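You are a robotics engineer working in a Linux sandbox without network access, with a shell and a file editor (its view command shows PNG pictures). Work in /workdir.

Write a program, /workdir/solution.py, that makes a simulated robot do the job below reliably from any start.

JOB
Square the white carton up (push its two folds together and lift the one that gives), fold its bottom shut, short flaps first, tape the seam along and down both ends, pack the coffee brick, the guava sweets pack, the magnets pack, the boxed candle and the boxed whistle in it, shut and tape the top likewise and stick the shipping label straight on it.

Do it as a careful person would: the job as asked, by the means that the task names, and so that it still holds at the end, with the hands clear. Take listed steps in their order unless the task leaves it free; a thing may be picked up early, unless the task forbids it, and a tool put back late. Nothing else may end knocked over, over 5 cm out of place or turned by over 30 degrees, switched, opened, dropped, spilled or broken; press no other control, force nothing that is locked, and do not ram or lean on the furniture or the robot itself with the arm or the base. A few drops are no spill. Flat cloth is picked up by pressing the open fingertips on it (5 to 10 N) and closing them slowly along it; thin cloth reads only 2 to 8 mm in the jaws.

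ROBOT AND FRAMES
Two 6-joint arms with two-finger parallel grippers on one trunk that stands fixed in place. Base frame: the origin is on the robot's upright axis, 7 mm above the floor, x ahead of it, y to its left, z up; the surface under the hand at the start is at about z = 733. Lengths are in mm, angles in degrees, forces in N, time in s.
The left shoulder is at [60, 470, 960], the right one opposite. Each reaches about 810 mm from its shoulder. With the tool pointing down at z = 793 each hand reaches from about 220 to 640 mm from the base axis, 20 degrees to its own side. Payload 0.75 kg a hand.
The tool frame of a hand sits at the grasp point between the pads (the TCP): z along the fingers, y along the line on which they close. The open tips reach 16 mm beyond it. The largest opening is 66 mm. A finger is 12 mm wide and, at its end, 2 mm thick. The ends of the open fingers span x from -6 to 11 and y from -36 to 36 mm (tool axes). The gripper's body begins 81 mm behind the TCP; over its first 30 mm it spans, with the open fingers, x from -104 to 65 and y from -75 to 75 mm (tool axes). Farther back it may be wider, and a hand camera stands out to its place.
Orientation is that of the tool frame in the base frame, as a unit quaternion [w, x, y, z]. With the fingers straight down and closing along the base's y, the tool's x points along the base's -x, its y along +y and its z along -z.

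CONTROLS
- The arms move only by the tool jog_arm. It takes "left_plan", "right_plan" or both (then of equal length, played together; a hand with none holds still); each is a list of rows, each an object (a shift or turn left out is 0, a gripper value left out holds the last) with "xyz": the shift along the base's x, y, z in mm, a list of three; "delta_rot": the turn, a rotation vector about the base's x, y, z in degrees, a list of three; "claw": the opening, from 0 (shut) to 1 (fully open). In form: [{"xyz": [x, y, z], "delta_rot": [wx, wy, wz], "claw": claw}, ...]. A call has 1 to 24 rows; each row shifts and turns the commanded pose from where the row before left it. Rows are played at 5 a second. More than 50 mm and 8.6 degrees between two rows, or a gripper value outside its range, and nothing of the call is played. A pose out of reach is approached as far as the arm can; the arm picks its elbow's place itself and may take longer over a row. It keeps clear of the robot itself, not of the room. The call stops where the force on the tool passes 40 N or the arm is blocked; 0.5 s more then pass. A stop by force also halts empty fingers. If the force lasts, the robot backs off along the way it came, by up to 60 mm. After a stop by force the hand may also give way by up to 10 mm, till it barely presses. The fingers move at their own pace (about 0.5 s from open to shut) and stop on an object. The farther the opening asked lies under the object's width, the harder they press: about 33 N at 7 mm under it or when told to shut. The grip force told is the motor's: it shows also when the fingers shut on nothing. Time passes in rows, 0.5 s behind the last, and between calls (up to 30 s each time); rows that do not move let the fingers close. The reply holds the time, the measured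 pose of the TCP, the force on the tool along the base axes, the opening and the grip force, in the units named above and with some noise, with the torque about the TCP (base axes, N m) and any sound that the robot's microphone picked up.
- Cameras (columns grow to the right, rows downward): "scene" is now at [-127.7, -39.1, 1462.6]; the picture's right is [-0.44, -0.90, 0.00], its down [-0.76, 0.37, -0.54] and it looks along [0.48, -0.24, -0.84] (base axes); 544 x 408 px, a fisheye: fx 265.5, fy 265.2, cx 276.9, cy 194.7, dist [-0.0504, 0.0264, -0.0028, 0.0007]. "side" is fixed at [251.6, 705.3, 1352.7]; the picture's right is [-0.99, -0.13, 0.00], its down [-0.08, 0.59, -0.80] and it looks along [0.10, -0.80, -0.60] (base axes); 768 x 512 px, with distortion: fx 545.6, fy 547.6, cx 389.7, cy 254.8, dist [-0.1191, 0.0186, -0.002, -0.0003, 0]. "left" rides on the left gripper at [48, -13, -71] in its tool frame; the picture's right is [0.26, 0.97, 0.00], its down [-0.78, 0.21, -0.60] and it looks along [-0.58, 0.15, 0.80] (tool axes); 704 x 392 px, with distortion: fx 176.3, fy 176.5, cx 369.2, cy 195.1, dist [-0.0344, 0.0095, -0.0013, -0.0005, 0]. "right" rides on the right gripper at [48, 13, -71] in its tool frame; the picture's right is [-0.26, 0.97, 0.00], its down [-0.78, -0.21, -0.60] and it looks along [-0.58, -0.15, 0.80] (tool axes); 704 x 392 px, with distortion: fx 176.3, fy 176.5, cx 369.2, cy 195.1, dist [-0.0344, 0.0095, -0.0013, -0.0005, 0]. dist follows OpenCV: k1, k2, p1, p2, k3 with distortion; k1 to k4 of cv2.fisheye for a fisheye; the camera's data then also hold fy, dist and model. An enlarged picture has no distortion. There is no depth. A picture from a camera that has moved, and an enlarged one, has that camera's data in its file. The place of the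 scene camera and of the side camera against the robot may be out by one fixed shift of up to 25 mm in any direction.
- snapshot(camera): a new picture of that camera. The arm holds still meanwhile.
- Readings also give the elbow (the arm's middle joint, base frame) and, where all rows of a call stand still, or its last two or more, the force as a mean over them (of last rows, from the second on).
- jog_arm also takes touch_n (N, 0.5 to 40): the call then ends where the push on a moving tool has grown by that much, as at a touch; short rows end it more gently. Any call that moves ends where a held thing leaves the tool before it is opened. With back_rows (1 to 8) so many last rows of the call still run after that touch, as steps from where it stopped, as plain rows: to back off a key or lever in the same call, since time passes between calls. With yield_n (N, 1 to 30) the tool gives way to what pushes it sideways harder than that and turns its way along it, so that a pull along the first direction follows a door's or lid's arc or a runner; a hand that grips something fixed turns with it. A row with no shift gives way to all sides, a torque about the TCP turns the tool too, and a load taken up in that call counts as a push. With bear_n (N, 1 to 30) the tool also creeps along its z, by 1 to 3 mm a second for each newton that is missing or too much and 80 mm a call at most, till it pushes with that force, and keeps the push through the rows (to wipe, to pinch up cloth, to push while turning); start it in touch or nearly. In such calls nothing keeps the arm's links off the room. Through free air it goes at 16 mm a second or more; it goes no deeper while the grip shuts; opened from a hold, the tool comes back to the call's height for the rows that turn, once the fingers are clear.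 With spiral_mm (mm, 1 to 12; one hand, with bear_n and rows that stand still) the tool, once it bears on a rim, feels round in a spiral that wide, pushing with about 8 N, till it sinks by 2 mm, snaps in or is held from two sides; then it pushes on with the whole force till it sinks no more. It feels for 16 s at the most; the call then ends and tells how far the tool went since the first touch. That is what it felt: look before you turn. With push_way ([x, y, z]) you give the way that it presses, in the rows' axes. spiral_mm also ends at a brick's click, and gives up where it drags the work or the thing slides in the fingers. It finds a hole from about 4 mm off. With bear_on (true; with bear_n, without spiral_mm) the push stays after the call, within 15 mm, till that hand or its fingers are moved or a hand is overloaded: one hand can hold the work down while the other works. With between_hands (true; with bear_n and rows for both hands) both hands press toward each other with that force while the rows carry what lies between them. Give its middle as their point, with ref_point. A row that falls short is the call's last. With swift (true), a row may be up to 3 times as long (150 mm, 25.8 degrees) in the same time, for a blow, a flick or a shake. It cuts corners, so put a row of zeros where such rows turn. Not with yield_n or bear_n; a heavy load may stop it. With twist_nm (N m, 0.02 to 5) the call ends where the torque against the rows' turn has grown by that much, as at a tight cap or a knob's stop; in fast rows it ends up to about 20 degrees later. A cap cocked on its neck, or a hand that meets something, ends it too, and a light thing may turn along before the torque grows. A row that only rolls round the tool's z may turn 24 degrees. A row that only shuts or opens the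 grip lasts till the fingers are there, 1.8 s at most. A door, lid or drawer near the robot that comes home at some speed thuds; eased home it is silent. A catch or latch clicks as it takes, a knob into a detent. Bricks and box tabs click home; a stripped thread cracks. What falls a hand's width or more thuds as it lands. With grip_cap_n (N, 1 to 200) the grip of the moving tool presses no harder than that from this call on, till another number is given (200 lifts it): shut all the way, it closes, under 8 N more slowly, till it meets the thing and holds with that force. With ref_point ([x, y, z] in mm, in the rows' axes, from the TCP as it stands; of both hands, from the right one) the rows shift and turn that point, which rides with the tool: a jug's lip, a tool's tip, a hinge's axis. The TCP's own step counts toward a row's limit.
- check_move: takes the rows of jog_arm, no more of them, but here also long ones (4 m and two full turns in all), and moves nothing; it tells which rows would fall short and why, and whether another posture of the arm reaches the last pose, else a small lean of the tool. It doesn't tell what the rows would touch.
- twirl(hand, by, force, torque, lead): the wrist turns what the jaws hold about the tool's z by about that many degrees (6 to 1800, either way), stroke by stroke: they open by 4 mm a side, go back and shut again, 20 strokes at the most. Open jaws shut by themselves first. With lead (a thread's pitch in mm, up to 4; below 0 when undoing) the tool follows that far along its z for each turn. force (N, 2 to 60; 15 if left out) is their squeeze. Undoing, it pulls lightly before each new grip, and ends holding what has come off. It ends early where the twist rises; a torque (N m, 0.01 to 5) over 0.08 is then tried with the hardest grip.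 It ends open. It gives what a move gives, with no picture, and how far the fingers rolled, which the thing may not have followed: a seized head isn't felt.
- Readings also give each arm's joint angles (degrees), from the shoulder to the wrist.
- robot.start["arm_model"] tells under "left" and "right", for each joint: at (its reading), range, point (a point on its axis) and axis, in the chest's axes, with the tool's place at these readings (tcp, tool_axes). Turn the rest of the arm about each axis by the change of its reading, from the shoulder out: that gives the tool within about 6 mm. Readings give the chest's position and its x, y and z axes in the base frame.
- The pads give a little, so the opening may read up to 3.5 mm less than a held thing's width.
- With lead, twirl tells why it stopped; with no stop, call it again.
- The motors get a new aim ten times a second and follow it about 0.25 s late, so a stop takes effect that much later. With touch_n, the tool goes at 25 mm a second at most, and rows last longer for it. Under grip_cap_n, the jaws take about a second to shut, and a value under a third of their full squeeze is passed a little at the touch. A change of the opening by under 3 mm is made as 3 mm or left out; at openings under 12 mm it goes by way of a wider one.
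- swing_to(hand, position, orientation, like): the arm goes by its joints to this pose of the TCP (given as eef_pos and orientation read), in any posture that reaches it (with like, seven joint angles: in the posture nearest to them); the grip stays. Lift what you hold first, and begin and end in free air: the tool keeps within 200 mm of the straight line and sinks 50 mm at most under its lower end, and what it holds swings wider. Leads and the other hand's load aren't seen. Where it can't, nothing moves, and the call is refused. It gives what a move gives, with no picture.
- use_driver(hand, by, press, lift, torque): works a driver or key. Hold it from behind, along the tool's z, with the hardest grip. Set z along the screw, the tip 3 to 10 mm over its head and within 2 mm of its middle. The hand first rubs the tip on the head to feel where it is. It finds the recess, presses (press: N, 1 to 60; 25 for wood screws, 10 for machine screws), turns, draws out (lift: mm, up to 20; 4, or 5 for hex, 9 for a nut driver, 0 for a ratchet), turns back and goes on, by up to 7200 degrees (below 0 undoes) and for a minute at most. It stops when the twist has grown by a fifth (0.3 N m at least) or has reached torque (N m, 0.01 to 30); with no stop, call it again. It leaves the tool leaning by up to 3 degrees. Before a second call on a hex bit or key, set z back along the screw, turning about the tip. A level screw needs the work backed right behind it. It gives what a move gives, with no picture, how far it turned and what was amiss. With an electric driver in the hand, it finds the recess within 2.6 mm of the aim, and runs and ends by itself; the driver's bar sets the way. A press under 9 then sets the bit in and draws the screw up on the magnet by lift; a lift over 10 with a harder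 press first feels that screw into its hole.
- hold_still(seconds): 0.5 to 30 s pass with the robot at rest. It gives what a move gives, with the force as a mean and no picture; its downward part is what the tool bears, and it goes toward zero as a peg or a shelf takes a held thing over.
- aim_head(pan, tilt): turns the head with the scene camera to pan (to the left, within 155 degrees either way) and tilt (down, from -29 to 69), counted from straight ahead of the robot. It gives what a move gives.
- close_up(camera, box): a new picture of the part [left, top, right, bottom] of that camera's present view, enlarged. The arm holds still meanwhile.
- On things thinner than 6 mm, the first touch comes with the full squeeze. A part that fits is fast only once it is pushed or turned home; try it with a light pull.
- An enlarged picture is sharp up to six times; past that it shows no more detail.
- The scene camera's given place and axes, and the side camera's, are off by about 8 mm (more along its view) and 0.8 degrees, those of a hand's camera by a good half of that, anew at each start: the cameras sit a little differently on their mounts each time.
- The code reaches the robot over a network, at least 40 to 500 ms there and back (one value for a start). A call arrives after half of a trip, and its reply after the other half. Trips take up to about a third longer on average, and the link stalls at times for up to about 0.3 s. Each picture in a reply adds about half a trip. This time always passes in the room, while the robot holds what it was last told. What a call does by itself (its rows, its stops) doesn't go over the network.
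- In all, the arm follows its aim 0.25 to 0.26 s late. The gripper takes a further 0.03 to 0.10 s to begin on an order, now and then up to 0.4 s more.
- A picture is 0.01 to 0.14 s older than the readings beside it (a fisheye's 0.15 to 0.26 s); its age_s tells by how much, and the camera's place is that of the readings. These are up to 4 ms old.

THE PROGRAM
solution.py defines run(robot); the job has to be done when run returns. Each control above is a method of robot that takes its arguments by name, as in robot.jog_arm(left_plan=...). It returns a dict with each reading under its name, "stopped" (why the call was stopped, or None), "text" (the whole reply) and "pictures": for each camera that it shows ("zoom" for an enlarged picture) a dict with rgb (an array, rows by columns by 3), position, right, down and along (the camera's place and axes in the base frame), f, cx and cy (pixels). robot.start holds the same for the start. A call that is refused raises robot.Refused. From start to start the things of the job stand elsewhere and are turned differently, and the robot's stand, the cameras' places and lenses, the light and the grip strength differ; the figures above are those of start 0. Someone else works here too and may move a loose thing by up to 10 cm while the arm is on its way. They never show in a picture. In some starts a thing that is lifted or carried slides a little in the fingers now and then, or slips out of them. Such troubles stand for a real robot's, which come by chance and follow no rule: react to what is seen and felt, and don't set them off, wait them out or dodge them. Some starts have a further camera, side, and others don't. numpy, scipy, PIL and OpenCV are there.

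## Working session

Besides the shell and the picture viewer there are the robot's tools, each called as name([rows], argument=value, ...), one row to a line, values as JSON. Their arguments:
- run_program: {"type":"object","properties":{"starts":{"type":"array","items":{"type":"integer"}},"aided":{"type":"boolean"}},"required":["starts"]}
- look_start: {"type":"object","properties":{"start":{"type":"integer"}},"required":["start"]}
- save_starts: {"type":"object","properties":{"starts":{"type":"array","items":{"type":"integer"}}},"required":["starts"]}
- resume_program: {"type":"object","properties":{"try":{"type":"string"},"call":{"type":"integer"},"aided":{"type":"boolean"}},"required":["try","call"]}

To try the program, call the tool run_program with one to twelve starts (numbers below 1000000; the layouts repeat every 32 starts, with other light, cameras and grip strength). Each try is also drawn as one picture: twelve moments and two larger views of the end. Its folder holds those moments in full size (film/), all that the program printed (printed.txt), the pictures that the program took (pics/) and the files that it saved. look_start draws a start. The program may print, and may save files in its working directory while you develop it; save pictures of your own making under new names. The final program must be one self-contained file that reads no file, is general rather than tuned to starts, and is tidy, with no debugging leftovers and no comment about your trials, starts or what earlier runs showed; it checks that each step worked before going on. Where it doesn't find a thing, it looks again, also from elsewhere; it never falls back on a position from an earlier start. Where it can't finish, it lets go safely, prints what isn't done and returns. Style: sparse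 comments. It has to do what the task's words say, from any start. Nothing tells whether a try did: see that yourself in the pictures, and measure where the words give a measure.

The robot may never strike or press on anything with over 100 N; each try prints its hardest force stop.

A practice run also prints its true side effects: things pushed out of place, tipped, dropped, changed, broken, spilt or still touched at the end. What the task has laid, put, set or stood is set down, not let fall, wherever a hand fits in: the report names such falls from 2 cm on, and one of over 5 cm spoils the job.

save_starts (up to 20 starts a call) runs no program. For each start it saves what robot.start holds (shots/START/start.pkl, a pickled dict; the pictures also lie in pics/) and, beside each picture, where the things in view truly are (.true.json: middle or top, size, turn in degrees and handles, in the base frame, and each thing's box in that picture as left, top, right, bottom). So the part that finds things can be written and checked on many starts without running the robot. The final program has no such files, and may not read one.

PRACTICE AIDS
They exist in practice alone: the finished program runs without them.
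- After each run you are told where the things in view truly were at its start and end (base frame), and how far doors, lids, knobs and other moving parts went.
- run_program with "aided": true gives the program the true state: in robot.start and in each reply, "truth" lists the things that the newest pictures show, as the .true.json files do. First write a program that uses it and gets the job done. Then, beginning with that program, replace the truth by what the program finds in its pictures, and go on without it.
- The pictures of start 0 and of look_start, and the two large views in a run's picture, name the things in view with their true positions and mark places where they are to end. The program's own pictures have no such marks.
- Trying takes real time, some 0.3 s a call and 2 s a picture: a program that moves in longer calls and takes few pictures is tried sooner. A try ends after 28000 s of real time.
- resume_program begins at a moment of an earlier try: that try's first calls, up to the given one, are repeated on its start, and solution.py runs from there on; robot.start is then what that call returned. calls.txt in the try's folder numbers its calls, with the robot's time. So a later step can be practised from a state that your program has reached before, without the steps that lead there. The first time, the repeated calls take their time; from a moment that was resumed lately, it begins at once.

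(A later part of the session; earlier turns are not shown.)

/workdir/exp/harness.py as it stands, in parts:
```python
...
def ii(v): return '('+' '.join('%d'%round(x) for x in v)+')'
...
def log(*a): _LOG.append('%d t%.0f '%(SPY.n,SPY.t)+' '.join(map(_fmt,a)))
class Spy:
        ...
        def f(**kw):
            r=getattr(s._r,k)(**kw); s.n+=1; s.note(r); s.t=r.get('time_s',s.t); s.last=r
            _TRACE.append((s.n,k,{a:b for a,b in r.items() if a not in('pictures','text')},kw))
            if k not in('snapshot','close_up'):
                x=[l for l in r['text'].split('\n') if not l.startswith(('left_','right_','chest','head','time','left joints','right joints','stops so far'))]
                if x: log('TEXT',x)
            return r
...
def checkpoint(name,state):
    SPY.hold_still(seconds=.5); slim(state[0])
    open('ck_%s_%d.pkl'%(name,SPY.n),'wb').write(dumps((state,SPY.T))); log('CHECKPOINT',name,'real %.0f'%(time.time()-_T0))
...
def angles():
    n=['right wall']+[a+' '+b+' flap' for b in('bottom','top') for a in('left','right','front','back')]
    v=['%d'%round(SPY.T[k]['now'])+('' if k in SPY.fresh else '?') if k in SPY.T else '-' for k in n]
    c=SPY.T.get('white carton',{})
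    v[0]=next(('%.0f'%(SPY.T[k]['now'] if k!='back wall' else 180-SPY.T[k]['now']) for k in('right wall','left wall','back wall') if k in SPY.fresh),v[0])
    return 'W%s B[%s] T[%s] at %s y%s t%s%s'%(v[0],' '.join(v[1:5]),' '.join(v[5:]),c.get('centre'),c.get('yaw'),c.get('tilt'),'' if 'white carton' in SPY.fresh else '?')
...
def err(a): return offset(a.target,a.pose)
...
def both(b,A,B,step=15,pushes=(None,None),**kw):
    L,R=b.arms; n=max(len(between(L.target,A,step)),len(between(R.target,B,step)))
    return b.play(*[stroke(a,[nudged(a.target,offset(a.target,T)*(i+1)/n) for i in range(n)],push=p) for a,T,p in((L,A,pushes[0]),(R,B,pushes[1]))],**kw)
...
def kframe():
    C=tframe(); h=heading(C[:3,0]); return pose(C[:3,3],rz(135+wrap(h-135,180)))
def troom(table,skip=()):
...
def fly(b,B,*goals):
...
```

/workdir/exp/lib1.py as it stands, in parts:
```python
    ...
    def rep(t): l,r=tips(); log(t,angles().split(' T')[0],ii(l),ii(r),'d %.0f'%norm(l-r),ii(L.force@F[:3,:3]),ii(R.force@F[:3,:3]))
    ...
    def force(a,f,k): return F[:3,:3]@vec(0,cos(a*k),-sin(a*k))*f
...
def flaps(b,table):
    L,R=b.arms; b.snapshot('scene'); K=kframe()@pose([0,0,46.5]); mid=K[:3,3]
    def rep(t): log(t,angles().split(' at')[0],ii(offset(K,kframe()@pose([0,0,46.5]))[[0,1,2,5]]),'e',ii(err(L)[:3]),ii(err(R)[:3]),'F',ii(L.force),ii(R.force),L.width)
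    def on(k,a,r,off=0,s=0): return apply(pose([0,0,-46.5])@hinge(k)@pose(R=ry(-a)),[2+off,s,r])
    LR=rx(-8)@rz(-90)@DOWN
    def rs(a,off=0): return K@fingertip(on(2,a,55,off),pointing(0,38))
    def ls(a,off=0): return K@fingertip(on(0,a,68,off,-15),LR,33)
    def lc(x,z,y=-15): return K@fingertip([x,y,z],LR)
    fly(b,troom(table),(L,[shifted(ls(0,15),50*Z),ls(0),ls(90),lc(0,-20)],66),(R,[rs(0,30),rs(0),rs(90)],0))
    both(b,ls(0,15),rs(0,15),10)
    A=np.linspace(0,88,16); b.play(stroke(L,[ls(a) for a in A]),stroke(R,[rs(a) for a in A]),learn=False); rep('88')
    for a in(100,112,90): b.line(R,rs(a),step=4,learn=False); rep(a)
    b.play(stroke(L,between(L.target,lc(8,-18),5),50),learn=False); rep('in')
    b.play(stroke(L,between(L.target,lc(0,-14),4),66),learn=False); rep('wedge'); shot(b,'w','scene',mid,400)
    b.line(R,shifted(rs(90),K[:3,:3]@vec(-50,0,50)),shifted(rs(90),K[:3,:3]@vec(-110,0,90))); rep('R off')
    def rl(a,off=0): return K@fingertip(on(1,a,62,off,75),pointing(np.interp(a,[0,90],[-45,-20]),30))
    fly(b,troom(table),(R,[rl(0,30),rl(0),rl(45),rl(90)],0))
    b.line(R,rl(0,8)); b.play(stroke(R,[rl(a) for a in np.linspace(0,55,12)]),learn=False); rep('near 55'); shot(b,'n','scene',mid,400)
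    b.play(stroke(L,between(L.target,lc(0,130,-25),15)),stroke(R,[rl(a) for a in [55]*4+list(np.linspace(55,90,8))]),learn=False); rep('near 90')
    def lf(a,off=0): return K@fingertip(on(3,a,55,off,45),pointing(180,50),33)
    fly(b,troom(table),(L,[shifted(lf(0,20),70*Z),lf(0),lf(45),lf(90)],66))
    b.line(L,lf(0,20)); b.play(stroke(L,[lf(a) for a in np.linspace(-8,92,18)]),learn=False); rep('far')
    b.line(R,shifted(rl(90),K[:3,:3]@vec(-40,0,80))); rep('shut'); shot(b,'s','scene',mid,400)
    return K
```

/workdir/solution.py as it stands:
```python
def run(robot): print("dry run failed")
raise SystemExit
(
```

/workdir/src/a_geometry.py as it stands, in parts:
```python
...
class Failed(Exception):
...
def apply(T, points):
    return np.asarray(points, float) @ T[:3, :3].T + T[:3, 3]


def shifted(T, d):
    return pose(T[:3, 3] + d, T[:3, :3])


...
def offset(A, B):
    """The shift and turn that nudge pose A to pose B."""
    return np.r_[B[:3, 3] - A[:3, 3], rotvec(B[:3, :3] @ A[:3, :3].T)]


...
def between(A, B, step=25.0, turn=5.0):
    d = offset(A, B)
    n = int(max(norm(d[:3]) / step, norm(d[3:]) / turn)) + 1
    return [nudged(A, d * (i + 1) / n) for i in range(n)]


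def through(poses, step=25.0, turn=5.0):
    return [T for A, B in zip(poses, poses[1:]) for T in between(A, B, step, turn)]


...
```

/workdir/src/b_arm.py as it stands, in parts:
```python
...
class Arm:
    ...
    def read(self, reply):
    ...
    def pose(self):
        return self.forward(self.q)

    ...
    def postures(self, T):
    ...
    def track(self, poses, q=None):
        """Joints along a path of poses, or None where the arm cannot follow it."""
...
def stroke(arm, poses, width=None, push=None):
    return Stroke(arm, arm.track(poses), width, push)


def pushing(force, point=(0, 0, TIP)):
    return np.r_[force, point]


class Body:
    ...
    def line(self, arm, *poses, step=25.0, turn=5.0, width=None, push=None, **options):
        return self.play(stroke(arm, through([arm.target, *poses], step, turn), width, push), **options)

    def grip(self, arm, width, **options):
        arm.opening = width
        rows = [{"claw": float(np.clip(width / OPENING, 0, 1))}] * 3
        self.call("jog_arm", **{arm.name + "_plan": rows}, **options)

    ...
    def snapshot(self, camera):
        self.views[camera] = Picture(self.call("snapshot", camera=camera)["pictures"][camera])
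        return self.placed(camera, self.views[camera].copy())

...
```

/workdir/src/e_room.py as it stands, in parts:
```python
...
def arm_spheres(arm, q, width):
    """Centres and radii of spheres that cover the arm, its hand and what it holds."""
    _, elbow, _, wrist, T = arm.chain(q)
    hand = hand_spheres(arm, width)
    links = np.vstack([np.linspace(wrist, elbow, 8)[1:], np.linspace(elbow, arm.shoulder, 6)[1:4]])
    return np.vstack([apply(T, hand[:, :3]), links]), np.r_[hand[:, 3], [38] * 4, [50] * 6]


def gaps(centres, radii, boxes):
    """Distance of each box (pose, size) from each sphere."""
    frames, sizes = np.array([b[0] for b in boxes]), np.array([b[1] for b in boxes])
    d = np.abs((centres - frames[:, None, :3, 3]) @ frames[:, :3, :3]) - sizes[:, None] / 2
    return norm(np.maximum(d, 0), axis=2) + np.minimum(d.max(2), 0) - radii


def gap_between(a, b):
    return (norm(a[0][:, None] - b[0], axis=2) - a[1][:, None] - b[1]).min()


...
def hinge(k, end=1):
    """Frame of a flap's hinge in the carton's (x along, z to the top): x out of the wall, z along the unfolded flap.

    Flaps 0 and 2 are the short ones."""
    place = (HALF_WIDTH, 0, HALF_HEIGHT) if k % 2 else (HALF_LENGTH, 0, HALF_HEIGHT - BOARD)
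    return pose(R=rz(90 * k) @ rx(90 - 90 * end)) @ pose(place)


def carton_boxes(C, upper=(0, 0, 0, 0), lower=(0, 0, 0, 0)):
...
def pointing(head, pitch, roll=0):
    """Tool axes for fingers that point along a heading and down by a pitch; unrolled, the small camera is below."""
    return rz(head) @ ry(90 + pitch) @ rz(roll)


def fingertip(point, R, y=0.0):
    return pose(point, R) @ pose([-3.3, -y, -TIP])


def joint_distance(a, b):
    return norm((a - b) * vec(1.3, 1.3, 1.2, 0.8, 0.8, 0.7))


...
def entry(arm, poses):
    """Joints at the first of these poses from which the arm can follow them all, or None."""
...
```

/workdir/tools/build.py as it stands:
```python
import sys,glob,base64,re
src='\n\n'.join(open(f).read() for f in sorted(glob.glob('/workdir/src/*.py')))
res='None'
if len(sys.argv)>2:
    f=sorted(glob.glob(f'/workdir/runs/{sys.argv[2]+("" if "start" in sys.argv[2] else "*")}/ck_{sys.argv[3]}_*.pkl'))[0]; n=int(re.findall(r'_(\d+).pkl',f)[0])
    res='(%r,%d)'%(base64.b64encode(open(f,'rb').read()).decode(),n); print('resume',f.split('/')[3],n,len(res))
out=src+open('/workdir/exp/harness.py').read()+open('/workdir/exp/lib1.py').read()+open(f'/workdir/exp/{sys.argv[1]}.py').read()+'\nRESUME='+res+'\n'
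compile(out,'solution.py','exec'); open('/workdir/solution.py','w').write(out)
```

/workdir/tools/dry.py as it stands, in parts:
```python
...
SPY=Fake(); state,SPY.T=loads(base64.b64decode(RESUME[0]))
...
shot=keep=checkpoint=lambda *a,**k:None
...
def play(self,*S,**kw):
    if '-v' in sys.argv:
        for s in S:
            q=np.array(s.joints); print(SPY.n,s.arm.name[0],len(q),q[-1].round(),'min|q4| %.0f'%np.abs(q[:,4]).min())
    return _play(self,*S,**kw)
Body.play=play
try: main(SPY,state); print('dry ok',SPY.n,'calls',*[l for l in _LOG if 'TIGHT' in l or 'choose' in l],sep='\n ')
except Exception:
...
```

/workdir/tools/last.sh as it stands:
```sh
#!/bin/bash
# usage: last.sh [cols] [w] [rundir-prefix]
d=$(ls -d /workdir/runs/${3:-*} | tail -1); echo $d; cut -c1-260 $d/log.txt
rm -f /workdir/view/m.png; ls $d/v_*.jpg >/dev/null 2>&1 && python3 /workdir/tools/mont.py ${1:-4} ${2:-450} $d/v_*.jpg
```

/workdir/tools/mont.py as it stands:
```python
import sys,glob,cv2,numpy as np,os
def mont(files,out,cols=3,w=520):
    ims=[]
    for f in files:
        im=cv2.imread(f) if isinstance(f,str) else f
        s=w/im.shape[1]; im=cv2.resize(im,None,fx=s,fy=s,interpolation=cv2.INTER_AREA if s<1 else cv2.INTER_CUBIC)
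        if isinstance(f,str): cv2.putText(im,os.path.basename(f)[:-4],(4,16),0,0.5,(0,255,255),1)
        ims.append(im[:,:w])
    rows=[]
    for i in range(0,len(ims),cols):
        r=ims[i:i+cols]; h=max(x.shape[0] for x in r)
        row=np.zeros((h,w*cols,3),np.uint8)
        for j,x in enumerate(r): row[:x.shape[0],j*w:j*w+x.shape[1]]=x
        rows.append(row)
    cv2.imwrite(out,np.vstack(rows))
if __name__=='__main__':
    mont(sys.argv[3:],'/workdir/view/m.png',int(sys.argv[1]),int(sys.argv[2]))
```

```bash
cd /workdir && python3 - <<'EOF'
s=open('exp/lib1.py').read()
i=s.index("    LR=rx(-8)@rz(-90)@DOWN")
s=s[:i]+'''    LR=rx(-8)@rz(-90)@DOWN
    def ls(a,off=0): return K@fingertip(on(0,a,55,off),pointing(180,38))
    def rs(a,off=0): return K@fingertip(on(2,a,68,off,15),LR,-33)
    def rc(x,z,y=-15): return K@fingertip([x,y,z],LR)
    fly(b,troom(table),(R,[shifted(rs(0,15),40*Z),rs(0),rs(90),rc(0,-20)],66),(L,[ls(0,30),ls(0),ls(90)],0))
    both(b,ls(0,15),rs(0,15),10)
    A=np.linspace(0,88,16); b.play(stroke(L,[ls(a) for a in A]),stroke(R,[rs(a) for a in A]),learn=False); rep('88')
    for a in(100,112,90): b.line(L,ls(a),step=4,learn=False); rep(a)
    b.play(stroke(R,between(R.target,rc(-8,-18),5),50),learn=False); rep('in')
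    b.play(stroke(R,between(R.target,rc(0,-14),4),66),learn=False); rep('wedge'); shot(b,'w','scene',mid,400)
    b.line(L,shifted(ls(90),K[:3,:3]@vec(50,0,50)),shifted(ls(90),K[:3,:3]@vec(110,0,90))); rep('L off')
    def ll(a,off=0): return K@fingertip(on(1,a,62,off,-80),pointing(np.interp(a,[0,90],[225,195]),30))
    fly(b,troom(table),(L,[ll(0,30),ll(0),ll(45),ll(90)],0))
    b.line(L,ll(0,8)); b.play(stroke(L,[ll(a) for a in np.linspace(0,55,12)]),learn=False); rep('near 55'); shot(b,'n','scene',mid,400)
    b.play(stroke(R,between(R.target,rc(-20,110,-25),15)),stroke(L,[ll(a) for a in [55]*4+list(np.linspace(55,90,8))]),learn=False); rep('near 90')
    def rf(a,off=0): return K@fingertip(on(3,a,55,off,-45),pointing(0,50),-33)
    fly(b,troom(table),(R,[shifted(rf(0,20),70*Z),rf(0),rf(45),rf(90)],66))
    b.line(R,rf(0,20)); b.play(stroke(R,[rf(a) for a in np.linspace(-8,92,18)]),learn=False); rep('far')
    def lh(x,z): return K@fingertip([x,0,z],pointing(180,45))
    b.line(L,shifted(ll(90),30*Z),lh(60,40),width=66); b.line(L,lh(60,0),step=8,learn=False)
    b.line(R,shifted(rf(90),K[:3,:3]@vec(-40,0,80))); rep('shut'); shot(b,'s','scene',mid,400)
    return K
'''
open('exp/lib1.py','w').write(s)
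EOF
python3 tools/build.py e23 051_start22 one && python3 tools/dry.py | tail -8
```

```text
resume 051_start22 69 27495
    K=flaps(b,table)
  File "solution.py", line 983, in flaps
    fly(b,troom(table),(R,[shifted(rf(0,20),70*Z),rf(0),rf(45),rf(90)],66))
  File "solution.py", line 876, in fly
    if q is None: raise Failed(f'{a.name} no entry {[len(a.postures(T)) for T in P]}')
Failed: right no entry [0, 2, 2, 2]

['32 t0 near 55 W85? B[44? 0? 0? 0?] T[0? 0? 0? 0?] (0 0 0 0) e (0 0 0) (0 0 0) F (1 -2 -6) (0 0 -3) 0.00', '33 t0 near 90 W85? B[44? 0? 0? 0?] T[0? 0? 0? 0?] (0 0 0 0) e (0 0 0) (0 0 0) F (1 -2 -6) (0 0 -3) 0.00']
```

```bash
cd /workdir && sed -i 's/shifted(rf(0,20),70\*Z)/shifted(rf(0,20),K[:3,:3]@vec(-30,0,45))/; s/pointing(0,50),-33/pointing(0,42),-33/' exp/lib1.py && python3 tools/build.py e23 051_start22 one && python3 tools/dry.py | tail -8
```

```text
resume 051_start22 69 27495
    return self.play(stroke(arm, through([arm.target, *poses], step, turn), width, push), **options)
  File "solution.py", line 273, in stroke
    return Stroke(arm, arm.track(poses), width, push)
  File "solution.py", line 261, in __init__
    raise Failed(f"the {arm.name} arm does not reach")
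Failed: the left arm does not reach

['33 t0 near 90 W85? B[44? 0? 0? 0?] T[0? 0? 0? 0?] (0 0 0 0) e (0 0 0) (0 0 0) F (1 -2 -6) (0 0 -3) 0.00', '36 t0 far W85? B[44? 0? 0? 0?] T[0? 0? 0? 0?] (0 0 0 0) e (0 0 0) (0 0 0) F (1 -2 -6) (0 0 -3) 0.00']
```

```bash
cd /workdir && python3 tools/build.py e23 051_start22 one && python3 tools/dry.py -v | grep "^[0-9]" | tail -28
```

```text
resume 051_start22 69 27495
10 r 12 [  10.   51.   78. -102.  -92.   50.] min|q4| 87
11 l 1 [ 39.  33. 123. -36. -61.  14.] min|q4| 61
11 r 1 [  10.   52.   78. -102.  -92.   49.] min|q4| 92
12 l 1 [ 39.  33. 123. -36. -61.  14.] min|q4| 61
12 r 1 [  10.   52.   78. -102.  -92.   49.] min|q4| 92
13 l 4 [ 36.  31. 128. -38. -65.  13.] min|q4| 62
13 r 4 [   7.   53.   76. -104.  -95.   50.] min|q4| 93
14 r 11 [ 11.  39.  63. -70. -20.  49.] min|q4| 20
16 r 23 [38. 25. 58. -3. 89. 18.] min|q4| 21
18 l 25 [  45.    3.  116. -120.  -23.  106.] min|q4| 23
20 l 5 [  46.    5.  113. -122.  -22.  108.] min|q4| 22
20 r 5 [38. 24. 67. -3. 81. 19.] min|q4| 81
21 l 16 [  50.   21.  101. -116.  -18.  104.] min|q4| 18
21 r 16 [47. 33. 64. -4. 75. 28.] min|q4| 75
22 l 3 [  50.   22.  102. -110.  -17.   98.] min|q4| 17
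23 l 3 [  50.   23.  103. -104.  -16.   91.] min|q4| 16
24 l 6 [  50.   21.  101. -115.  -17.  103.] min|q4| 16
25 r 6 [49. 35. 65. -4. 73. 30.] min|q4| 73
26 r 3 [49. 36. 63. -4. 74. 30.] min|q4| 73
27 l 6 [  43.   -4.  116. -130.  -28.  116.] min|q4| 19
28 l 43 [ 84.  20.  95. 110. -52. -81.] min|q4| 29
30 l 1 [ 81.  19.  96. 109. -50. -81.] min|q4| 50
31 l 12 [ 66.  14. 109.  87. -20. -75.] min|q4| 20
32 r 9 [ 47.  39.  35.  -4. 100.  26.] min|q4| 76
32 l 12 [ 59.  17. 113.  20. -10. -18.] min|q4| 10
33 r 22 [ 22.  41.  44.  48.  92. -85.] min|q4| 92
34 r 3 [ 26.  42.  51.  48.  84. -89.] min|q4| 84
35 r 18 [  27.   28.   86.   52.   69. -105.] min|q4| 69
```

```bash
cd /workdir && cat >> src/e_room.py <<'EOF'


def ease(arm, joints, boxes, width, others=(), touching=()):
    """Scores a path: clear of boxes, the other arm's spheres, the joints' limits and the straight wrist.

    The fingertips may meet the `touching` boxes."""
    clear = 15.0
    for q in joints[np.unique(np.linspace(0, len(joints) - 1, 7).astype(int))]:
        centres, radii = arm_spheres(arm, q, width)
        clear = min(clear, gaps(centres, radii, boxes).min(), *[gap_between((centres, radii), o) - 5 for o in others])
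        if touching:
            clear = min(clear, gaps(centres[radii > 8], radii[radii > 8], touching).min())
    read = joints - arm.error
    room = np.minimum(read - JOINT_MIN - [0, 0, 35, 0, 0, 0], JOINT_MAX - read).min()
    straight = np.abs(joints[:, 4]).min()
    return (clear + 0.6 * min(room - 12, 0) + 0.6 * min(straight - 22, 0) - 3 * (joints[0, 4] * arm.aim[4] < 0)
            - 0.01 * joint_distance(joints[0], arm.aim))


def easiest(arm, plan, choices, *surroundings, **more):
    """The choice of arguments for which plan() gives the easiest poses, and the joints to begin with."""
    found = []
    for choice in itertools.product(*choices):
        poses = plan(*choice)
        for q in arm.postures(poses[0]):
            joints = arm.track([poses[0]] + through(poses, 50, 12), q)
            if joints:
                found.append((ease(arm, np.array(joints), *surroundings, **more), choice, q))
    if not found:
        raise Failed(f"the {arm.name} arm does not reach")
    score, choice, q = max(found, key=lambda f: f[0])
    log("easiest", arm.name, choice, score, ii(q))
    return choice, q
EOF
sed -i "s/'choose' in l/'choose' in l or 'easiest' in l/" tools/dry.py
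python3 - <<'EOF'
s=open('/workdir/exp/lib1.py').read()
i=s.index("    LR=rx(-8)@rz(-90)@DOWN")
s=s[:i]+'''    LR=rx(-8)@rz(-90)@DOWN; B=troom(table,['carton']); cb=lambda *u: carton_boxes(K@pose([0,0,-46.5]),u)
    def rs(a,off=0): return K@fingertip(on(2,a,68,off,15),LR,-33)
    def rc(x,z,y=-15): return K@fingertip([x,y,z],LR)
    qr=entry(R,[shifted(rs(0,15),40*Z),rs(0),rs(90),rc(0,-20)]); O=[arm_spheres(R,entry(R,[rc(0,z)]),66) for z in(-15,20)]
    def lsp(h,p,r,s): return lambda a,off=0: K@fingertip(on(0,a,50,off,s),pointing(h,p,r))
    c,ql=easiest(L,lambda *c:[lsp(*c)(*k) for k in((0,30),(45,0),(90,0))],[(160,180,200),(40,55,65),(0,90,-90,180),(0,25,50)],B,0,O,cb(90,0,90,0)); ls=lsp(*c)
    fly(b,troom(table),(R,qr,66),(L,ql,0))
    both(b,ls(0,15),rs(0,15),10)
    A=np.linspace(0,88,16); b.play(stroke(L,[ls(a) for a in A]),stroke(R,[rs(a) for a in A]),learn=False); rep('88')
    for a in(100,112,90): b.line(L,ls(a),step=4,learn=False); rep(a)
    b.play(stroke(R,between(R.target,rc(-8,-18),5),50),learn=False); rep('in')
    b.play(stroke(R,between(R.target,rc(0,-14),4),66),learn=False); rep('wedge'); shot(b,'w','scene',mid,400)
    b.line(L,shifted(ls(90),K[:3,:3]@vec(50,0,50)),shifted(ls(90),K[:3,:3]@vec(110,0,90))); rep('L off')
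    def llp(h,p,r): return lambda a,off=0: K@fingertip(on(1,a,62,off,-80),pointing(h,p,r))
    c,ql=easiest(L,lambda *c:[llp(*c)(*k) for k in((0,30),(45,0),(90,0))],[(180,200,220),(40,55,65),(0,90,-90,180)],B,0,O,cb(90,90,90,0)); ll=llp(*c)
    fly(b,troom(table),(L,ql,0))
    b.line(L,ll(0,8)); b.play(stroke(L,[ll(a) for a in np.linspace(0,55,12)]),learn=False); rep('near 55'); shot(b,'n','scene',mid,400)
    b.play(stroke(R,between(R.target,rc(-20,90,-25),15)),stroke(L,[ll(a) for a in [55]*4+list(np.linspace(55,90,8))]),learn=False); rep('near 90')
    def rf(a,off=0): return K@fingertip(on(3,a,55,off,-55),pointing(0,42),-33)
    fly(b,troom(table),(R,[shifted(rf(0,20),K[:3,:3]@vec(-30,0,45)),rf(0),rf(45),rf(90)],66))
    b.line(R,rf(0,20)); b.play(stroke(R,[rf(a) for a in np.linspace(-8,92,18)]),learn=False); rep('far')
    def lh(x,z): return K@fingertip([x,0,z],pointing(180,58))
    b.line(L,shifted(ll(90),30*Z)); fly(b,B+cb(90,90,90,90),(L,[lh(60,40),lh(60,0)],66)); b.line(L,lh(60,0),step=8,learn=False)
    b.line(R,shifted(rf(90),K[:3,:3]@vec(-40,0,80))); rep('shut'); shot(b,'s','scene',mid,400)
    return K
'''
open('/workdir/exp/lib1.py','w').write(s)
EOF
python3 tools/build.py e23 051_start22 one && time python3 tools/dry.py | tail -8
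```

```text
resume 051_start22 69 27495
dry ok
 43
 calls
 14 t0 easiest left (160, 40, 0, 50) 13.47 (45 6 112 -120 -39 94)
 28 t0 easiest left (220, 40, -90) 12.51 (81 17 93 126 -47 -9)
real	0m2.092s
user	0m2.045s
sys	0m0.092s
```

resume_program(try="051_start22", call=69, aided=true)

```text
start 22: the program ran to its end; ended at 278 s after 49 calls; force stops 0; side effects: order carton front bottom is still touched; picture: runs/056_start22/film.png
truly, at the start (base frame, mm): white carton middle [428.0, -30.0, 738.0], turned -93.0 degrees; coffee brick middle [273.0, 204.0, 754.0], turned -102.0 degrees; white carton inside top [383.0, -27.0, 824.0], turned -93.0 degrees; guava sweets pack middle [392.0, 288.0, 751.0], turned 140.0 degrees; magnets pack middle [436.0, 171.0, 748.0], turned 114.0 degrees; boxed candle middle [539.0, 291.0, 755.0], turned -97.0 degrees; boxed whistle middle [613.0, 75.0, 753.0], turned -148.0 degrees; shipping label middle [666.0, -241.0, 811.0], turned -82.0 degrees; white carton back wall middle [420.0, -199.0, 747.0], turned to 178.0 degrees (shut 90.0, open 0.0); white carton back bottom flap middle [326.0, -195.0, 747.0], turned to 0.0 degrees (shut 90.0, open 0.0); white carton back top flap middle [514.0, -204.0, 747.0], turned to 0.0 degrees (shut 90.0, open 0.0); white carton front bottom flap middle [334.0, -25.0, 738.0], turned to 0.0 degrees (shut 90.0, open 0.0); white carton left wall middle [430.0, 6.0, 744.0], turned to 2.0 degrees (shut 90.0, open 0.0); white carton left bottom flap middle [340.0, 10.0, 744.0], turned to 0.0 degrees (shut 90.0, open 0.0); white carton front top flap middle [522.0, -34.0, 738.0], turned to 0.0 degrees (shut 90.0, open 0.0); white carton left top flap middle [519.0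, 1.0, 744.0], turned to 0.0 degrees (shut 90.0, open 0.0)
truly, at the end (base frame, mm): white carton middle [444.0, 54.0, 872.0], turned -77.0 degrees; coffee brick middle [273.0, 204.0, 754.0], turned -102.0 degrees; white carton inside top [528.0, 73.0, 917.0], turned -77.0 degrees; guava sweets pack middle [392.0, 288.0, 751.0], turned 140.0 degrees; magnets pack middle [484.0, 217.0, 748.0], turned 174.0 degrees; boxed candle middle [539.0, 291.0, 755.0], turned -97.0 degrees; boxed whistle middle [641.0, 93.0, 753.0], turned -166.0 degrees; shipping label middle [666.0, -241.0, 811.0], turned -82.0 degrees; white carton front bottom flap middle [442.0, 53.0, 966.0], turned to -1.6 degrees (shut 90.0, open 0.0); white carton right bottom flap middle [556.0, -53.0, 962.0], turned to 1.0 degrees (shut 90.0, open 0.0); white carton right wall middle [556.0, -54.0, 872.0], turned to 84.9 degrees (shut 90.0, open 0.0); white carton front top flap middle [441.0, 53.0, 778.0], turned to -2.8 degrees (shut 90.0, open 0.0); white carton left bottom flap middle [507.0, 156.0, 952.0], turned to 40.9 degrees (shut 90.0, open 0.0); white carton right top flap middle [556.0, -54.0, 782.0], turned to -0.0 degrees (shut 90.0, open 0.0); white carton back bottom flap middle [616.0, 77.0, 966.0], turned to -0.9 degrees (shut 90.0, open 0.0); white carton left wall middle [503.0, 184.0, 872.0], turned to 84.9 degrees (shut 90.0, open 0.0)
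truly, parts that move: white carton back wall turns from 90 (shut) to 0 (open) degrees: 178 at the start, 75.8 to 178 on the way, 95.6 at the end; white carton back bottom flap turns from 90 (shut) to 0 (open) degrees: 0 at the start, -10.3 to 0 on the way, -0.9 at the end; white carton back top flap turns from 90 (shut) to 0 (open) degrees: 0 at the start, 0 to 2 on the way, 2 at the end; white carton front bottom flap turns from 90 (shut) to 0 (open) degrees: 0 at the start, -2.5 to 1.3 on the way, -1.6 at the end; white carton left wall turns from 90 (shut) to 0 (open) degrees: 2 at the start, 2 to 90 on the way, 84.9 at the end; white carton left bottom flap turns from 90 (shut) to 0 (open) degrees: 0 at the start, 0 to 95.1 on the way, 40.9 at the end; white carton front top flap turns from 90 (shut) to 0 (open) degrees: 0 at the start, -2.8 to 1.3 on the way, -2.8 at the end; white carton left top flap turns from 90 (shut) to 0 (open) degrees: 0 at the start, 0 to 0.1 on the way, 0.1 at the end
```

```bash
cd /workdir && tools/last.sh 3 560
```

```text
/workdir/runs/056_start22
77 t178 touch W84 B[44 0 -2? 0] T[0 0 1? 0] (452 -50 825) h76 z(0 89 -1) e (1 0 1) (1 0 0) F (-5 4 4) (-4 -3 2)
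78 t179 squeeze W90 B[44 0 -2? 0] T[0 0 1? 0?] (450 -54 825) h76 z(0 90 0) e (-2 -4 0) (0 2 0) F (-1 8 1) (-5 -8 1)
79 t183 0 W88  [-4. -5. -4. -2.  1.  1.] [127.  31.   2.] [-118.   31.   -0.] [ 4. -3.  8.] [-6. -0. -6.]
80 t186 12 W89  [-3. -4.  2.  1.  0. -0.] [128.  28.   5.] [-117.   33.   -0.] [1. 2. 5.] [-4. -5. -3.]
81 t190 24 W90  [-0. -5.  2.  2.  0. -1.] [129.  29.   7.] [-118.   34.   -1.] [10. -2. -3.] [-5. -7. -2.]
82 t191 36 W90  [ 0. -5.  3.  2.  0. -1.] [129.  29.   7.] [-118.   34.   -1.] [11. -1. -3.] [-6. -7. -2.]
84 t194 free W84 B[44 0 -2? 0] T[0 0 1? 0?] (410 -73 872) h110 z(0 0 -90) e (0 0 -2) (1 1 2) F (2 -2 -5) (-8 1 3)
86 t196 CHECKPOINT up real 38
87 t196 easiest left (160, 40, 0, 50) 13.47 (46 6 112 -120 -38 94)
94 t221 88 W88 B[82 2 -2 0] T[0? 0 1? 0?] (-30 51 0 11) e (1 -1 4) (3 -2 5) F (1 -1 6) (3 0 3) 0.00
95 t222 100 W88 B[88 2 -2 0] T[0? 0 1? 0?] (-31 52 0 11) e (1 -1 4) (1 -1 4) F (2 -1 5) (2 2 4) 0.00
96 t224 112 W88 B[95 2 -1 0] T[0? 0? 1 0?] (-33 54 0 11) e (0 -1 4) (0 0 4) F (1 0 7) (2 1 2) 0.00
97 t226 90 W88 B[85 2 -1 0] T[0? 0 1? 0?] (-33 56 0 11) e (-1 0 -1) (0 0 4) F (0 0 -3) (2 1 3) 0.00
98 t228 in W88 B[81 2 -1 0] T[0? 0 1? 0?] (-34 64 0 12) e (-1 0 1) (7 -7 19) F (2 -1 -2) (0 -7 17) 0.00
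99 t230 wedge W88 B[80 7 -1 0] T[0? 0 1? 0?] (-33 66 0 12) e (-1 -1 1) (7 -6 14) F (0 -1 -3) (-2 -8 8) 0.00
101 t233 L off W86 B[41 4 -2 0] T[0? 0 1? 0?] (-36 76 0 10) e (-1 0 1) (2 0 14) F (4 -5 -1) (-5 -5 7) 0.00
101 t233 easiest left (220, 40, -90) 12.51 (81 18 92 126 -48 -9)
105 t247 near 55 W104 B[42 4 -1 -10] T[0? 0 -1 2?] (22 88 0 -17) e (-9 -6 1) (4 -2 14) F (-6 -2 3) (-1 -5 7) 0.00
107 t251 near 90 W84 B[41 1 -2 -1] T[0? 0? -1 2?] (45 85 0 -18) e (1 1 1) (0 0 3) F (0 -1 2) (-8 -8 -5) 0.00
110 t263 far W84 B[41 1 -2 -1] T[0? 0 -1 2?] (44 103 0 -15) e (1 1 0) (0 0 -1) F (0 0 2) (2 1 1) 0.00
116 t276 shut W85 B[41 1 -2 -1] T[0? 0 -3 2?] (119 139 0 -8) e (7 0 19) (-2 0 -1) F (0 0 19) (-1 0 -4) 66.00
118 t277 CHECKPOINT shut real 125
118 t277 END real 125
```

View /workdir/view/m.png

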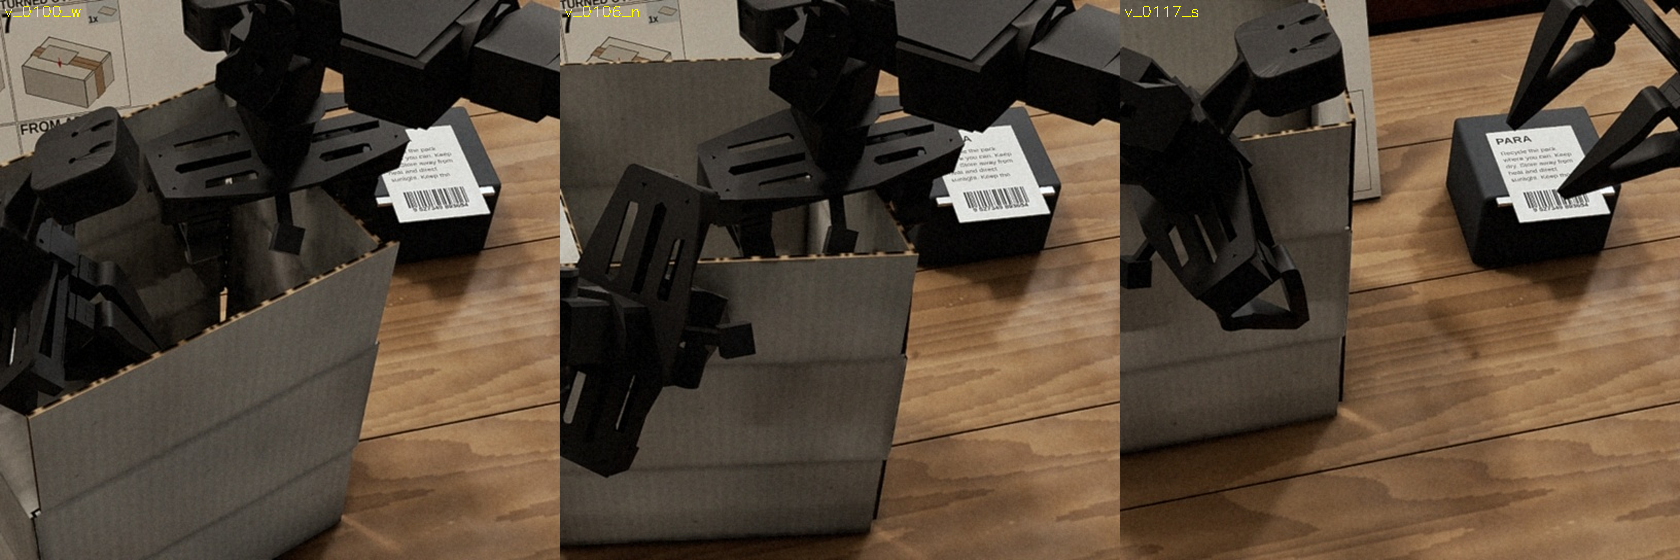

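```bash
cd /workdir
cat > exp/e24.py <<'EOF'
def main(robot,st):
    b,table=st; L,R=b.arms; b.snapshot('scene'); K=kframe()@pose([0,0,46.5]); mid=K[:3,3]
    def rep(t): log(t,angles().split(' T')[0],ii(offset(K,kframe()@pose([0,0,46.5]))),ii(apply(inv(K)@R.pose,[3.3,0,16])),'e',ii(err(L)[:3]),'F',ii(R.force@K[:3,:3]),L.width)
    def on(k,a,r,off=0,s=0): return apply(pose([0,0,-46.5])@hinge(k)@pose(R=ry(-a)),[2+off,s,r])
    LR=rx(-8)@rz(-90)@DOWN; B=troom(table,['carton']); cb=lambda *u: carton_boxes(K@pose([0,0,-46.5]),u)
    def rs(a,off=0,r=68): return K@fingertip(on(2,a,r,off,15),LR)
    qr=entry(R,[shifted(rs(0,15),40*Z),rs(0),rs(90)]); O=[arm_spheres(R,entry(R,[K@fingertip([0,-15,z],LR)]),66) for z in(-15,20)]
    def lpp(p,r): return lambda a,back=0: K@pose([0,87,4],rx(a))@fingertip([90,0,55],pointing(180,p,r))@pose([0,0,-back])
    c,ql=easiest(L,lambda *c:[lpp(*c)(*k) for k in((0,70),(0,0),(25,0),(50,0))],[(10,25,40,55,70),(0,180)],B,50,O); lp=lpp(*c)
    fly(b,troom(table),(R,qr,0),(L,ql,50)); rep('there')
    both(b,lp(0),rs(0,15),12); b.grip(L,0); rep('pinched')
    a0=0
    for a in(15,0,45,20,90,40,110,130):
        b.play(stroke(R,[rs(t,r=np.interp(t,[90,110],[68,84])) for t in np.linspace(a0,a,abs(a-a0)//5+1)]),learn=False); rep(a); a0=a
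    shot(b,'w','scene',mid,400)
    b.play(stroke(R,[rs(t,r=np.interp(t,[90,110],[68,84])) for t in np.linspace(a0,30,12)]),learn=False); rep('up')
EOF
python3 tools/build.py e24 056_start22 up && python3 tools/dry.py | tail -8
```

```text
resume 056_start22 86 27443
dry ok
 16
 calls
 0 t0 easiest left (10, 0) 14.59 (49 6 136 -33 -46 20)
```

resume_program(try="056_start22", call=86, aided=true)

```text
start 22: the program ran to its end; ended at 245 s after 18 calls; force stops 0; side effects: order carton front bottom is still touched; picture: runs/057_start22/film.png
truly, at the start (base frame, mm): white carton middle [428.0, -30.0, 738.0], turned -93.0 degrees; coffee brick middle [273.0, 204.0, 754.0], turned -102.0 degrees; white carton inside top [383.0, -27.0, 824.0], turned -93.0 degrees; guava sweets pack middle [392.0, 288.0, 751.0], turned 140.0 degrees; magnets pack middle [436.0, 171.0, 748.0], turned 114.0 degrees; boxed candle middle [539.0, 291.0, 755.0], turned -97.0 degrees; boxed whistle middle [613.0, 75.0, 753.0], turned -148.0 degrees; shipping label middle [666.0, -241.0, 811.0], turned -82.0 degrees; white carton back wall middle [420.0, -199.0, 747.0], turned to 178.0 degrees (shut 90.0, open 0.0); white carton back bottom flap middle [326.0, -195.0, 747.0], turned to 0.0 degrees (shut 90.0, open 0.0); white carton back top flap middle [514.0, -204.0, 747.0], turned to 0.0 degrees (shut 90.0, open 0.0); white carton front bottom flap middle [334.0, -25.0, 738.0], turned to 0.0 degrees (shut 90.0, open 0.0); white carton left wall middle [430.0, 6.0, 744.0], turned to 2.0 degrees (shut 90.0, open 0.0); white carton left bottom flap middle [340.0, 10.0, 744.0], turned to 0.0 degrees (shut 90.0, open 0.0); white carton front top flap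 middle [522.0, -34.0, 738.0], turned to 0.0 degrees (shut 90.0, open 0.0); white carton left top flap middle [519.0, 1.0, 744.0], turned to 0.0 degrees (shut 90.0, open 0.0)
truly, at the end (base frame, mm): white carton middle [330.0, -94.0, 872.0], turned -70.0 degrees; coffee brick middle [273.0, 204.0, 754.0], turned -102.0 degrees; white carton inside top [411.0, -64.0, 917.0], turned -70.0 degrees; guava sweets pack middle [392.0, 288.0, 751.0], turned 140.0 degrees; magnets pack middle [436.0, 171.0, 748.0], turned 114.0 degrees; boxed candle middle [539.0, 291.0, 755.0], turned -97.0 degrees; boxed whistle middle [623.0, 80.0, 753.0], turned -139.0 degrees; shipping label middle [666.0, -241.0, 811.0], turned -82.0 degrees; white carton right bottom flap middle [442.0, -144.0, 903.0], turned to 111.2 degrees (shut 90.0, open 0.0); white carton left bottom flap middle [380.0, 18.0, 950.0], turned to 44.3 degrees (shut 90.0, open 0.0); white carton front bottom flap middle [330.0, -94.0, 966.0], turned to -0.1 degrees (shut 90.0, open 0.0); white carton right wall middle [454.0, -182.0, 872.0], turned to 87.6 degrees (shut 90.0, open 0.0); white carton back bottom flap middle [496.0, -41.0, 966.0], turned to -0.9 degrees (shut 90.0, open 0.0); white carton left wall middle [371.0, 47.0, 872.0], turned to 87.6 degrees (shut 90.0, open 0.0); white carton back wall middle [495.0, -41.0, 872.0], turned to 92.4 degrees (shut 90.0, open 0.0); white carton right top flap middle [454.0, -182.0, 782.0], turned to -0.0 degrees (shut 90.0, open 0.0)
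truly, parts that move: white carton back wall turns from 90 (shut) to 0 (open) degrees: 178 at the start, 90 to 178 on the way, 92.4 at the end; white carton back bottom flap turns from 90 (shut) to 0 (open) degrees: 0 at the start, -2.8 to 0 on the way, -0.9 at the end; white carton back top flap turns from 90 (shut) to 0 (open) degrees: 0 at the start, 0 to 0.1 on the way, 0.1 at the end; white carton front bottom flap turns from 90 (shut) to 0 (open) degrees: 0 at the start, -2.5 to 0 on the way, -0.1 at the end; white carton left wall turns from 90 (shut) to 0 (open) degrees: 2 at the start, 2 to 90 on the way, 87.6 at the end; white carton left bottom flap turns from 90 (shut) to 0 (open) degrees: 0 at the start, 0 to 44.4 on the way, 44.3 at the end; white carton front top flap turns from 90 (shut) to 0 (open) degrees: 0 at the start, 0 to 1 on the way, 1 at the end; white carton left top flap turns from 90 (shut) to 0 (open) degrees: 0 at the start, 0 to 0.1 on the way, 0.1 at the end
```

```bash
cd /workdir && tools/last.sh 3 560
```

```text
/workdir/runs/057_start22
87 t196 easiest left (10, 0) 14.45 (58 2 137 -17 -40 11)
92 t214 there W84 B[44 0 -2 0] (0 0 0 0 0 0) (-141 -15 108) e (1 -1 2) F (0 -2 3) 49.90
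94 t219 pinched W85 B[44 0 -2 0] (4 2 0 0 0 -1) (-137 -15 68) e (1 0 0) F (1 -6 2) 2.50
95 t220 15 W86 B[44 10 -1 0] (3 3 0 0 0 -1) (-110 -16 67) e (1 0 0) F (-5 7 -2) 2.30
96 t222 0 W86 B[44 1 -1 0] (3 3 0 0 0 -1) (-124 -15 67) e (1 0 0) F (3 -9 2) 2.30
97 t225 45 W87 B[44 31 0 0] (3 6 0 0 0 0) (-82 -19 55) e (1 0 0) F (-4 1 5) 2.30
98 t228 20 W86 B[44 15 0 0] (3 6 0 0 0 0) (-100 -15 63) e (1 0 0) F (2 -10 0) 2.30
99 t232 90 W87 B[44 80 0 -3] (3 7 0 0 0 0) (-54 -17 13) e (1 0 0) F (0 -1 11) 2.30
100 t235 40 W86 B[44 41 0 -2] (3 5 0 0 0 0) (-79 -14 52) e (1 0 0) F (1 0 -4) 2.30
101 t239 110 W88 B[44 113 0 -1] (3 7 0 0 0 0) (-43 -16 -23) e (2 0 0) F (1 -3 5) 2.30
102 t241 130 W87 B[44 125 0 -1] (3 7 0 0 0 0) (-47 -19 -38) e (2 0 0) F (7 -6 16) 2.30
104 t245 up W88 B[44 111 0 -1] (2 6 0 0 0 0) (-89 -14 59) e (2 0 0) F (1 -1 -2) 2.30
104 t245 END real 53
```

```bash
cd /workdir
python3 - <<'EOF'
s=open('/workdir/exp/lib1.py').read()
i=s.index("    LR=rx(-8)@rz(-90)@DOWN")
s=s[:i]+'''    LR=rx(-8)@rz(-90)@DOWN; B=troom(table,['carton']); cb=lambda *u: carton_boxes(K@pose([0,0,-46.5]),u)
    def rs(k,a,off=0): return K@fingertip(on(k,a,np.interp(a,[90,110],[68,78]),off,15*(k-1)),ry(-15*(k==0))@LR)
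    def lp(a,back=0): return K@pose([0,87,4],rx(a))@fingertip([88,0,60],pointing(180,10))@pose([0,0,-back])
    fly(b,troom(table),(R,[shifted(rs(2,0,15),40*Z),rs(2,0),rs(2,90),rs(0,0,20),rs(0,120)],0),(L,[lp(0,70),lp(0),lp(35),lp(70)],50))
    both(b,lp(0),rs(2,0,15),12); b.grip(L,0); rep('pinched')
    b.play(stroke(R,[rs(2,t) for t in np.linspace(0,125,20)]),learn=False); rep('right')
    b.line(R,shifted(rs(2,125),120*Z),shifted(rs(0,30,15),25*Z),rs(0,30,15)); rep('over')
    b.play(stroke(R,[rs(0,t) for t in np.linspace(30,125,16)]),learn=False); rep('left')
    b.line(R,shifted(rs(2,90),60*Z),shifted(rs(2,90),120*Z)); rep('out'); SPY.hold_still(seconds=10); b.snapshot('scene'); rep('wait')
    b.play(stroke(L,[lp(a) for a in np.linspace(0,70,15)]),learn=False); rep('near'); shot(b,'n','scene',mid,400)
    def rf(a,off=0): return K@fingertip(on(3,a,55,off,-55),pointing(0,42),-33)
    fly(b,troom(table),(R,[shifted(rf(0,20),K[:3,:3]@vec(-30,0,45)),rf(0),rf(45),rf(90)],66))
    b.line(R,rf(0,20)); b.play(stroke(R,[rf(a) for a in np.linspace(-8,70,14)]),learn=False); rep('far')
    b.grip(L,14); b.line(L,lp(70,70),step=12); rep('L off')
    b.play(stroke(R,[rf(a) for a in np.linspace(70,90,5)],push=pushing(-15*Z))); rep('pressed')
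    def lh(x,z): return K@fingertip([x,0,z],pointing(180,58))
    fly(b,B+cb(90,90,90,90),(L,[lh(60,40),lh(60,0)],66)); b.line(L,lh(60,6),step=8,push=pushing(-15*Z))
    b.line(R,shifted(rf(90),K[:3,:3]@vec(-40,0,80))); rep('shut'); shot(b,'s','scene',mid,400)
    return K
'''
open('/workdir/exp/lib1.py','w').write(s)
EOF
cat > exp/e25.py <<'EOF'
def main(robot,st):
    b,table=st; L,R=b.arms
    K=flaps(b,table)
    checkpoint('shut',(b,table,K))
EOF
python3 tools/build.py e25 056_start22 up && python3 tools/dry.py | tail -8
```

```text
resume 056_start22 86 27443
    K=flaps(b,table)
  File "solution.py", line 1003, in flaps
    fly(b,troom(table),(R,[shifted(rs(2,0,15),40*Z),rs(2,0),rs(2,90),rs(0,0,20),rs(0,120)],0),(L,[lp(0,70),lp(0),lp(35),lp(70)],50))
  File "solution.py", line 909, in fly
    if q is None: raise Failed(f'{a.name} no entry {[len(a.postures(T)) for T in P]}')
Failed: right no entry [1, 1, 1, 0, 1]

[]
```

```bash
cd /workdir && sed -i 's/ry(-15\*(k==0))@LR/ry(-(k==0)*np.interp(a,[40,110],[24,12]))@LR/; s/rs(0,0,20),rs(0,120)/rs(0,30,20),rs(0,120)/' exp/lib1.py && python3 tools/build.py e25 056_start22 up && python3 tools/dry.py | tail -8
```

```text
resume 056_start22 86 27443
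    return self.play(stroke(arm, through([arm.target, *poses], step, turn), width, push), **options)
  File "solution.py", line 273, in stroke
    return Stroke(arm, arm.track(poses), width, push)
  File "solution.py", line 261, in __init__
    raise Failed(f"the {arm.name} arm does not reach")
Failed: the right arm does not reach

['7 t0 pinched W84? B[44? 0? -2? 0?] T[0? 0? 1? 0?] (0 0 0 0) e (0 0 0) (0 0 0) F (2 -2 -5) (-8 1 3) 0', '8 t0 right W84? B[44? 0? -2? 0?] T[0? 0? 1? 0?] (0 0 0 0) e (0 0 0) (0 0 0) F (2 -2 -5) (-8 1 3) 0']
```

```bash
cd /workdir && sed -i 's/shifted(rs(0,30,15),25\*Z),rs(0,30,15))/rs(0,30,12))/; s/shifted(rs(2,125),120\*Z)/shifted(rs(2,125),125*Z)/' exp/lib1.py && python3 tools/build.py e25 056_start22 up && python3 tools/dry.py | tail -8
```

```text
resume 056_start22 86 27443
dry ok
 23
 calls
```

resume_program(try="056_start22", call=86, aided=true)

```text
start 22: the program ran to its end; ended at 271 s after 23 calls; force stops 0; side effects: none; picture: runs/058_start22/film.png
truly, at the start (base frame, mm): white carton middle [428.0, -30.0, 738.0], turned -93.0 degrees; coffee brick middle [273.0, 204.0, 754.0], turned -102.0 degrees; white carton inside top [383.0, -27.0, 824.0], turned -93.0 degrees; guava sweets pack middle [392.0, 288.0, 751.0], turned 140.0 degrees; magnets pack middle [436.0, 171.0, 748.0], turned 114.0 degrees; boxed candle middle [539.0, 291.0, 755.0], turned -97.0 degrees; boxed whistle middle [613.0, 75.0, 753.0], turned -148.0 degrees; shipping label middle [666.0, -241.0, 811.0], turned -82.0 degrees; white carton back wall middle [420.0, -199.0, 747.0], turned to 178.0 degrees (shut 90.0, open 0.0); white carton back bottom flap middle [326.0, -195.0, 747.0], turned to 0.0 degrees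 (shut 90.0, open 0.0); white carton back top flap middle [514.0, -204.0, 747.0], turned to 0.0 degrees (shut 90.0, open 0.0); white carton front bottom flap middle [334.0, -25.0, 738.0], turned to 0.0 degrees (shut 90.0, open 0.0); white carton left wall middle [430.0, 6.0, 744.0], turned to 2.0 degrees (shut 90.0, open 0.0); white carton left bottom flap middle [340.0, 10.0, 744.0], turned to 0.0 degrees (shut 90.0, open 0.0); white carton front top flap middle [522.0, -34.0, 738.0], turned to 0.0 degrees (shut 90.0, open 0.0); white carton left top flap middle [519.0, 1.0, 744.0], turned to 0.0 degrees (shut 90.0, open 0.0)
truly, at the end (base frame, mm): white carton middle [441.0, -18.0, 872.0], turned -55.0 degrees; coffee brick middle [273.0, 204.0, 754.0], turned -102.0 degrees; white carton inside top [512.0, 31.0, 917.0], turned -55.0 degrees; guava sweets pack middle [392.0, 288.0, 751.0], turned 140.0 degrees; magnets pack middle [432.0, 188.0, 748.0], turned 119.0 degrees; boxed candle middle [539.0, 291.0, 755.0], turned -97.0 degrees; boxed whistle middle [632.0, 83.0, 753.0], turned -143.0 degrees; shipping label middle [666.0, -241.0, 811.0], turned -82.0 degrees; white carton left bottom flap middle [468.0, 94.0, 926.0], turned to 80.8 degrees (shut 90.0, open 0.0); white carton left wall middle [445.0, 130.0, 872.0], turned to 88.4 degrees (shut 90.0, open 0.0); white carton front bottom flap middle [444.0, -16.0, 966.0], turned to 5.0 degrees (shut 90.0, open 0.0); white carton right bottom flap middle [561.0, -38.0, 936.0], turned to 66.8 degrees (shut 90.0, open 0.0); white carton right wall middle [583.0, -71.0, 872.0], turned to 88.4 degrees (shut 90.0, open 0.0); white carton front top flap middle [442.0, -18.0, 778.0], turned to 1.5 degrees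 (shut 90.0, open 0.0); white carton left top flap middle [445.0, 129.0, 782.0], turned to 1.3 degrees (shut 90.0, open 0.0); white carton right top flap middle [583.0, -72.0, 782.0], turned to -1.0 degrees (shut 90.0, open 0.0)
truly, parts that move: white carton back wall turns from 90 (shut) to 0 (open) degrees: 178 at the start, 92.2 to 178 on the way, 92.4 at the end; white carton back bottom flap turns from 90 (shut) to 0 (open) degrees: 0 at the start, -10.8 to 0 on the way, -0.4 at the end; white carton back top flap turns from 90 (shut) to 0 (open) degrees: 0 at the start, 0 to 1.5 on the way, 1 at the end; white carton front bottom flap turns from 90 (shut) to 0 (open) degrees: 0 at the start, -2.5 to 16.6 on the way, 5 at the end; white carton left wall turns from 90 (shut) to 0 (open) degrees: 2 at the start, 2 to 88.4 on the way, 88.4 at the end; white carton left bottom flap turns from 90 (shut) to 0 (open) degrees: 0 at the start, 0 to 114.9 on the way, 80.8 at the end; white carton front top flap turns from 90 (shut) to 0 (open) degrees: 0 at the start, 0 to 1.5 on the way, 1.5 at the end; white carton left top flap turns from 90 (shut) to 0 (open) degrees: 0 at the start, -0.5 to 1.3 on the way, 1.3 at the end
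<run_path>.Failed: POSTURE OFF left [ 27.    6.4 137.4 -50.9 -51.7  84.7] [ 52.8  26.3  75.   11.8  48.4 -22.3]
```

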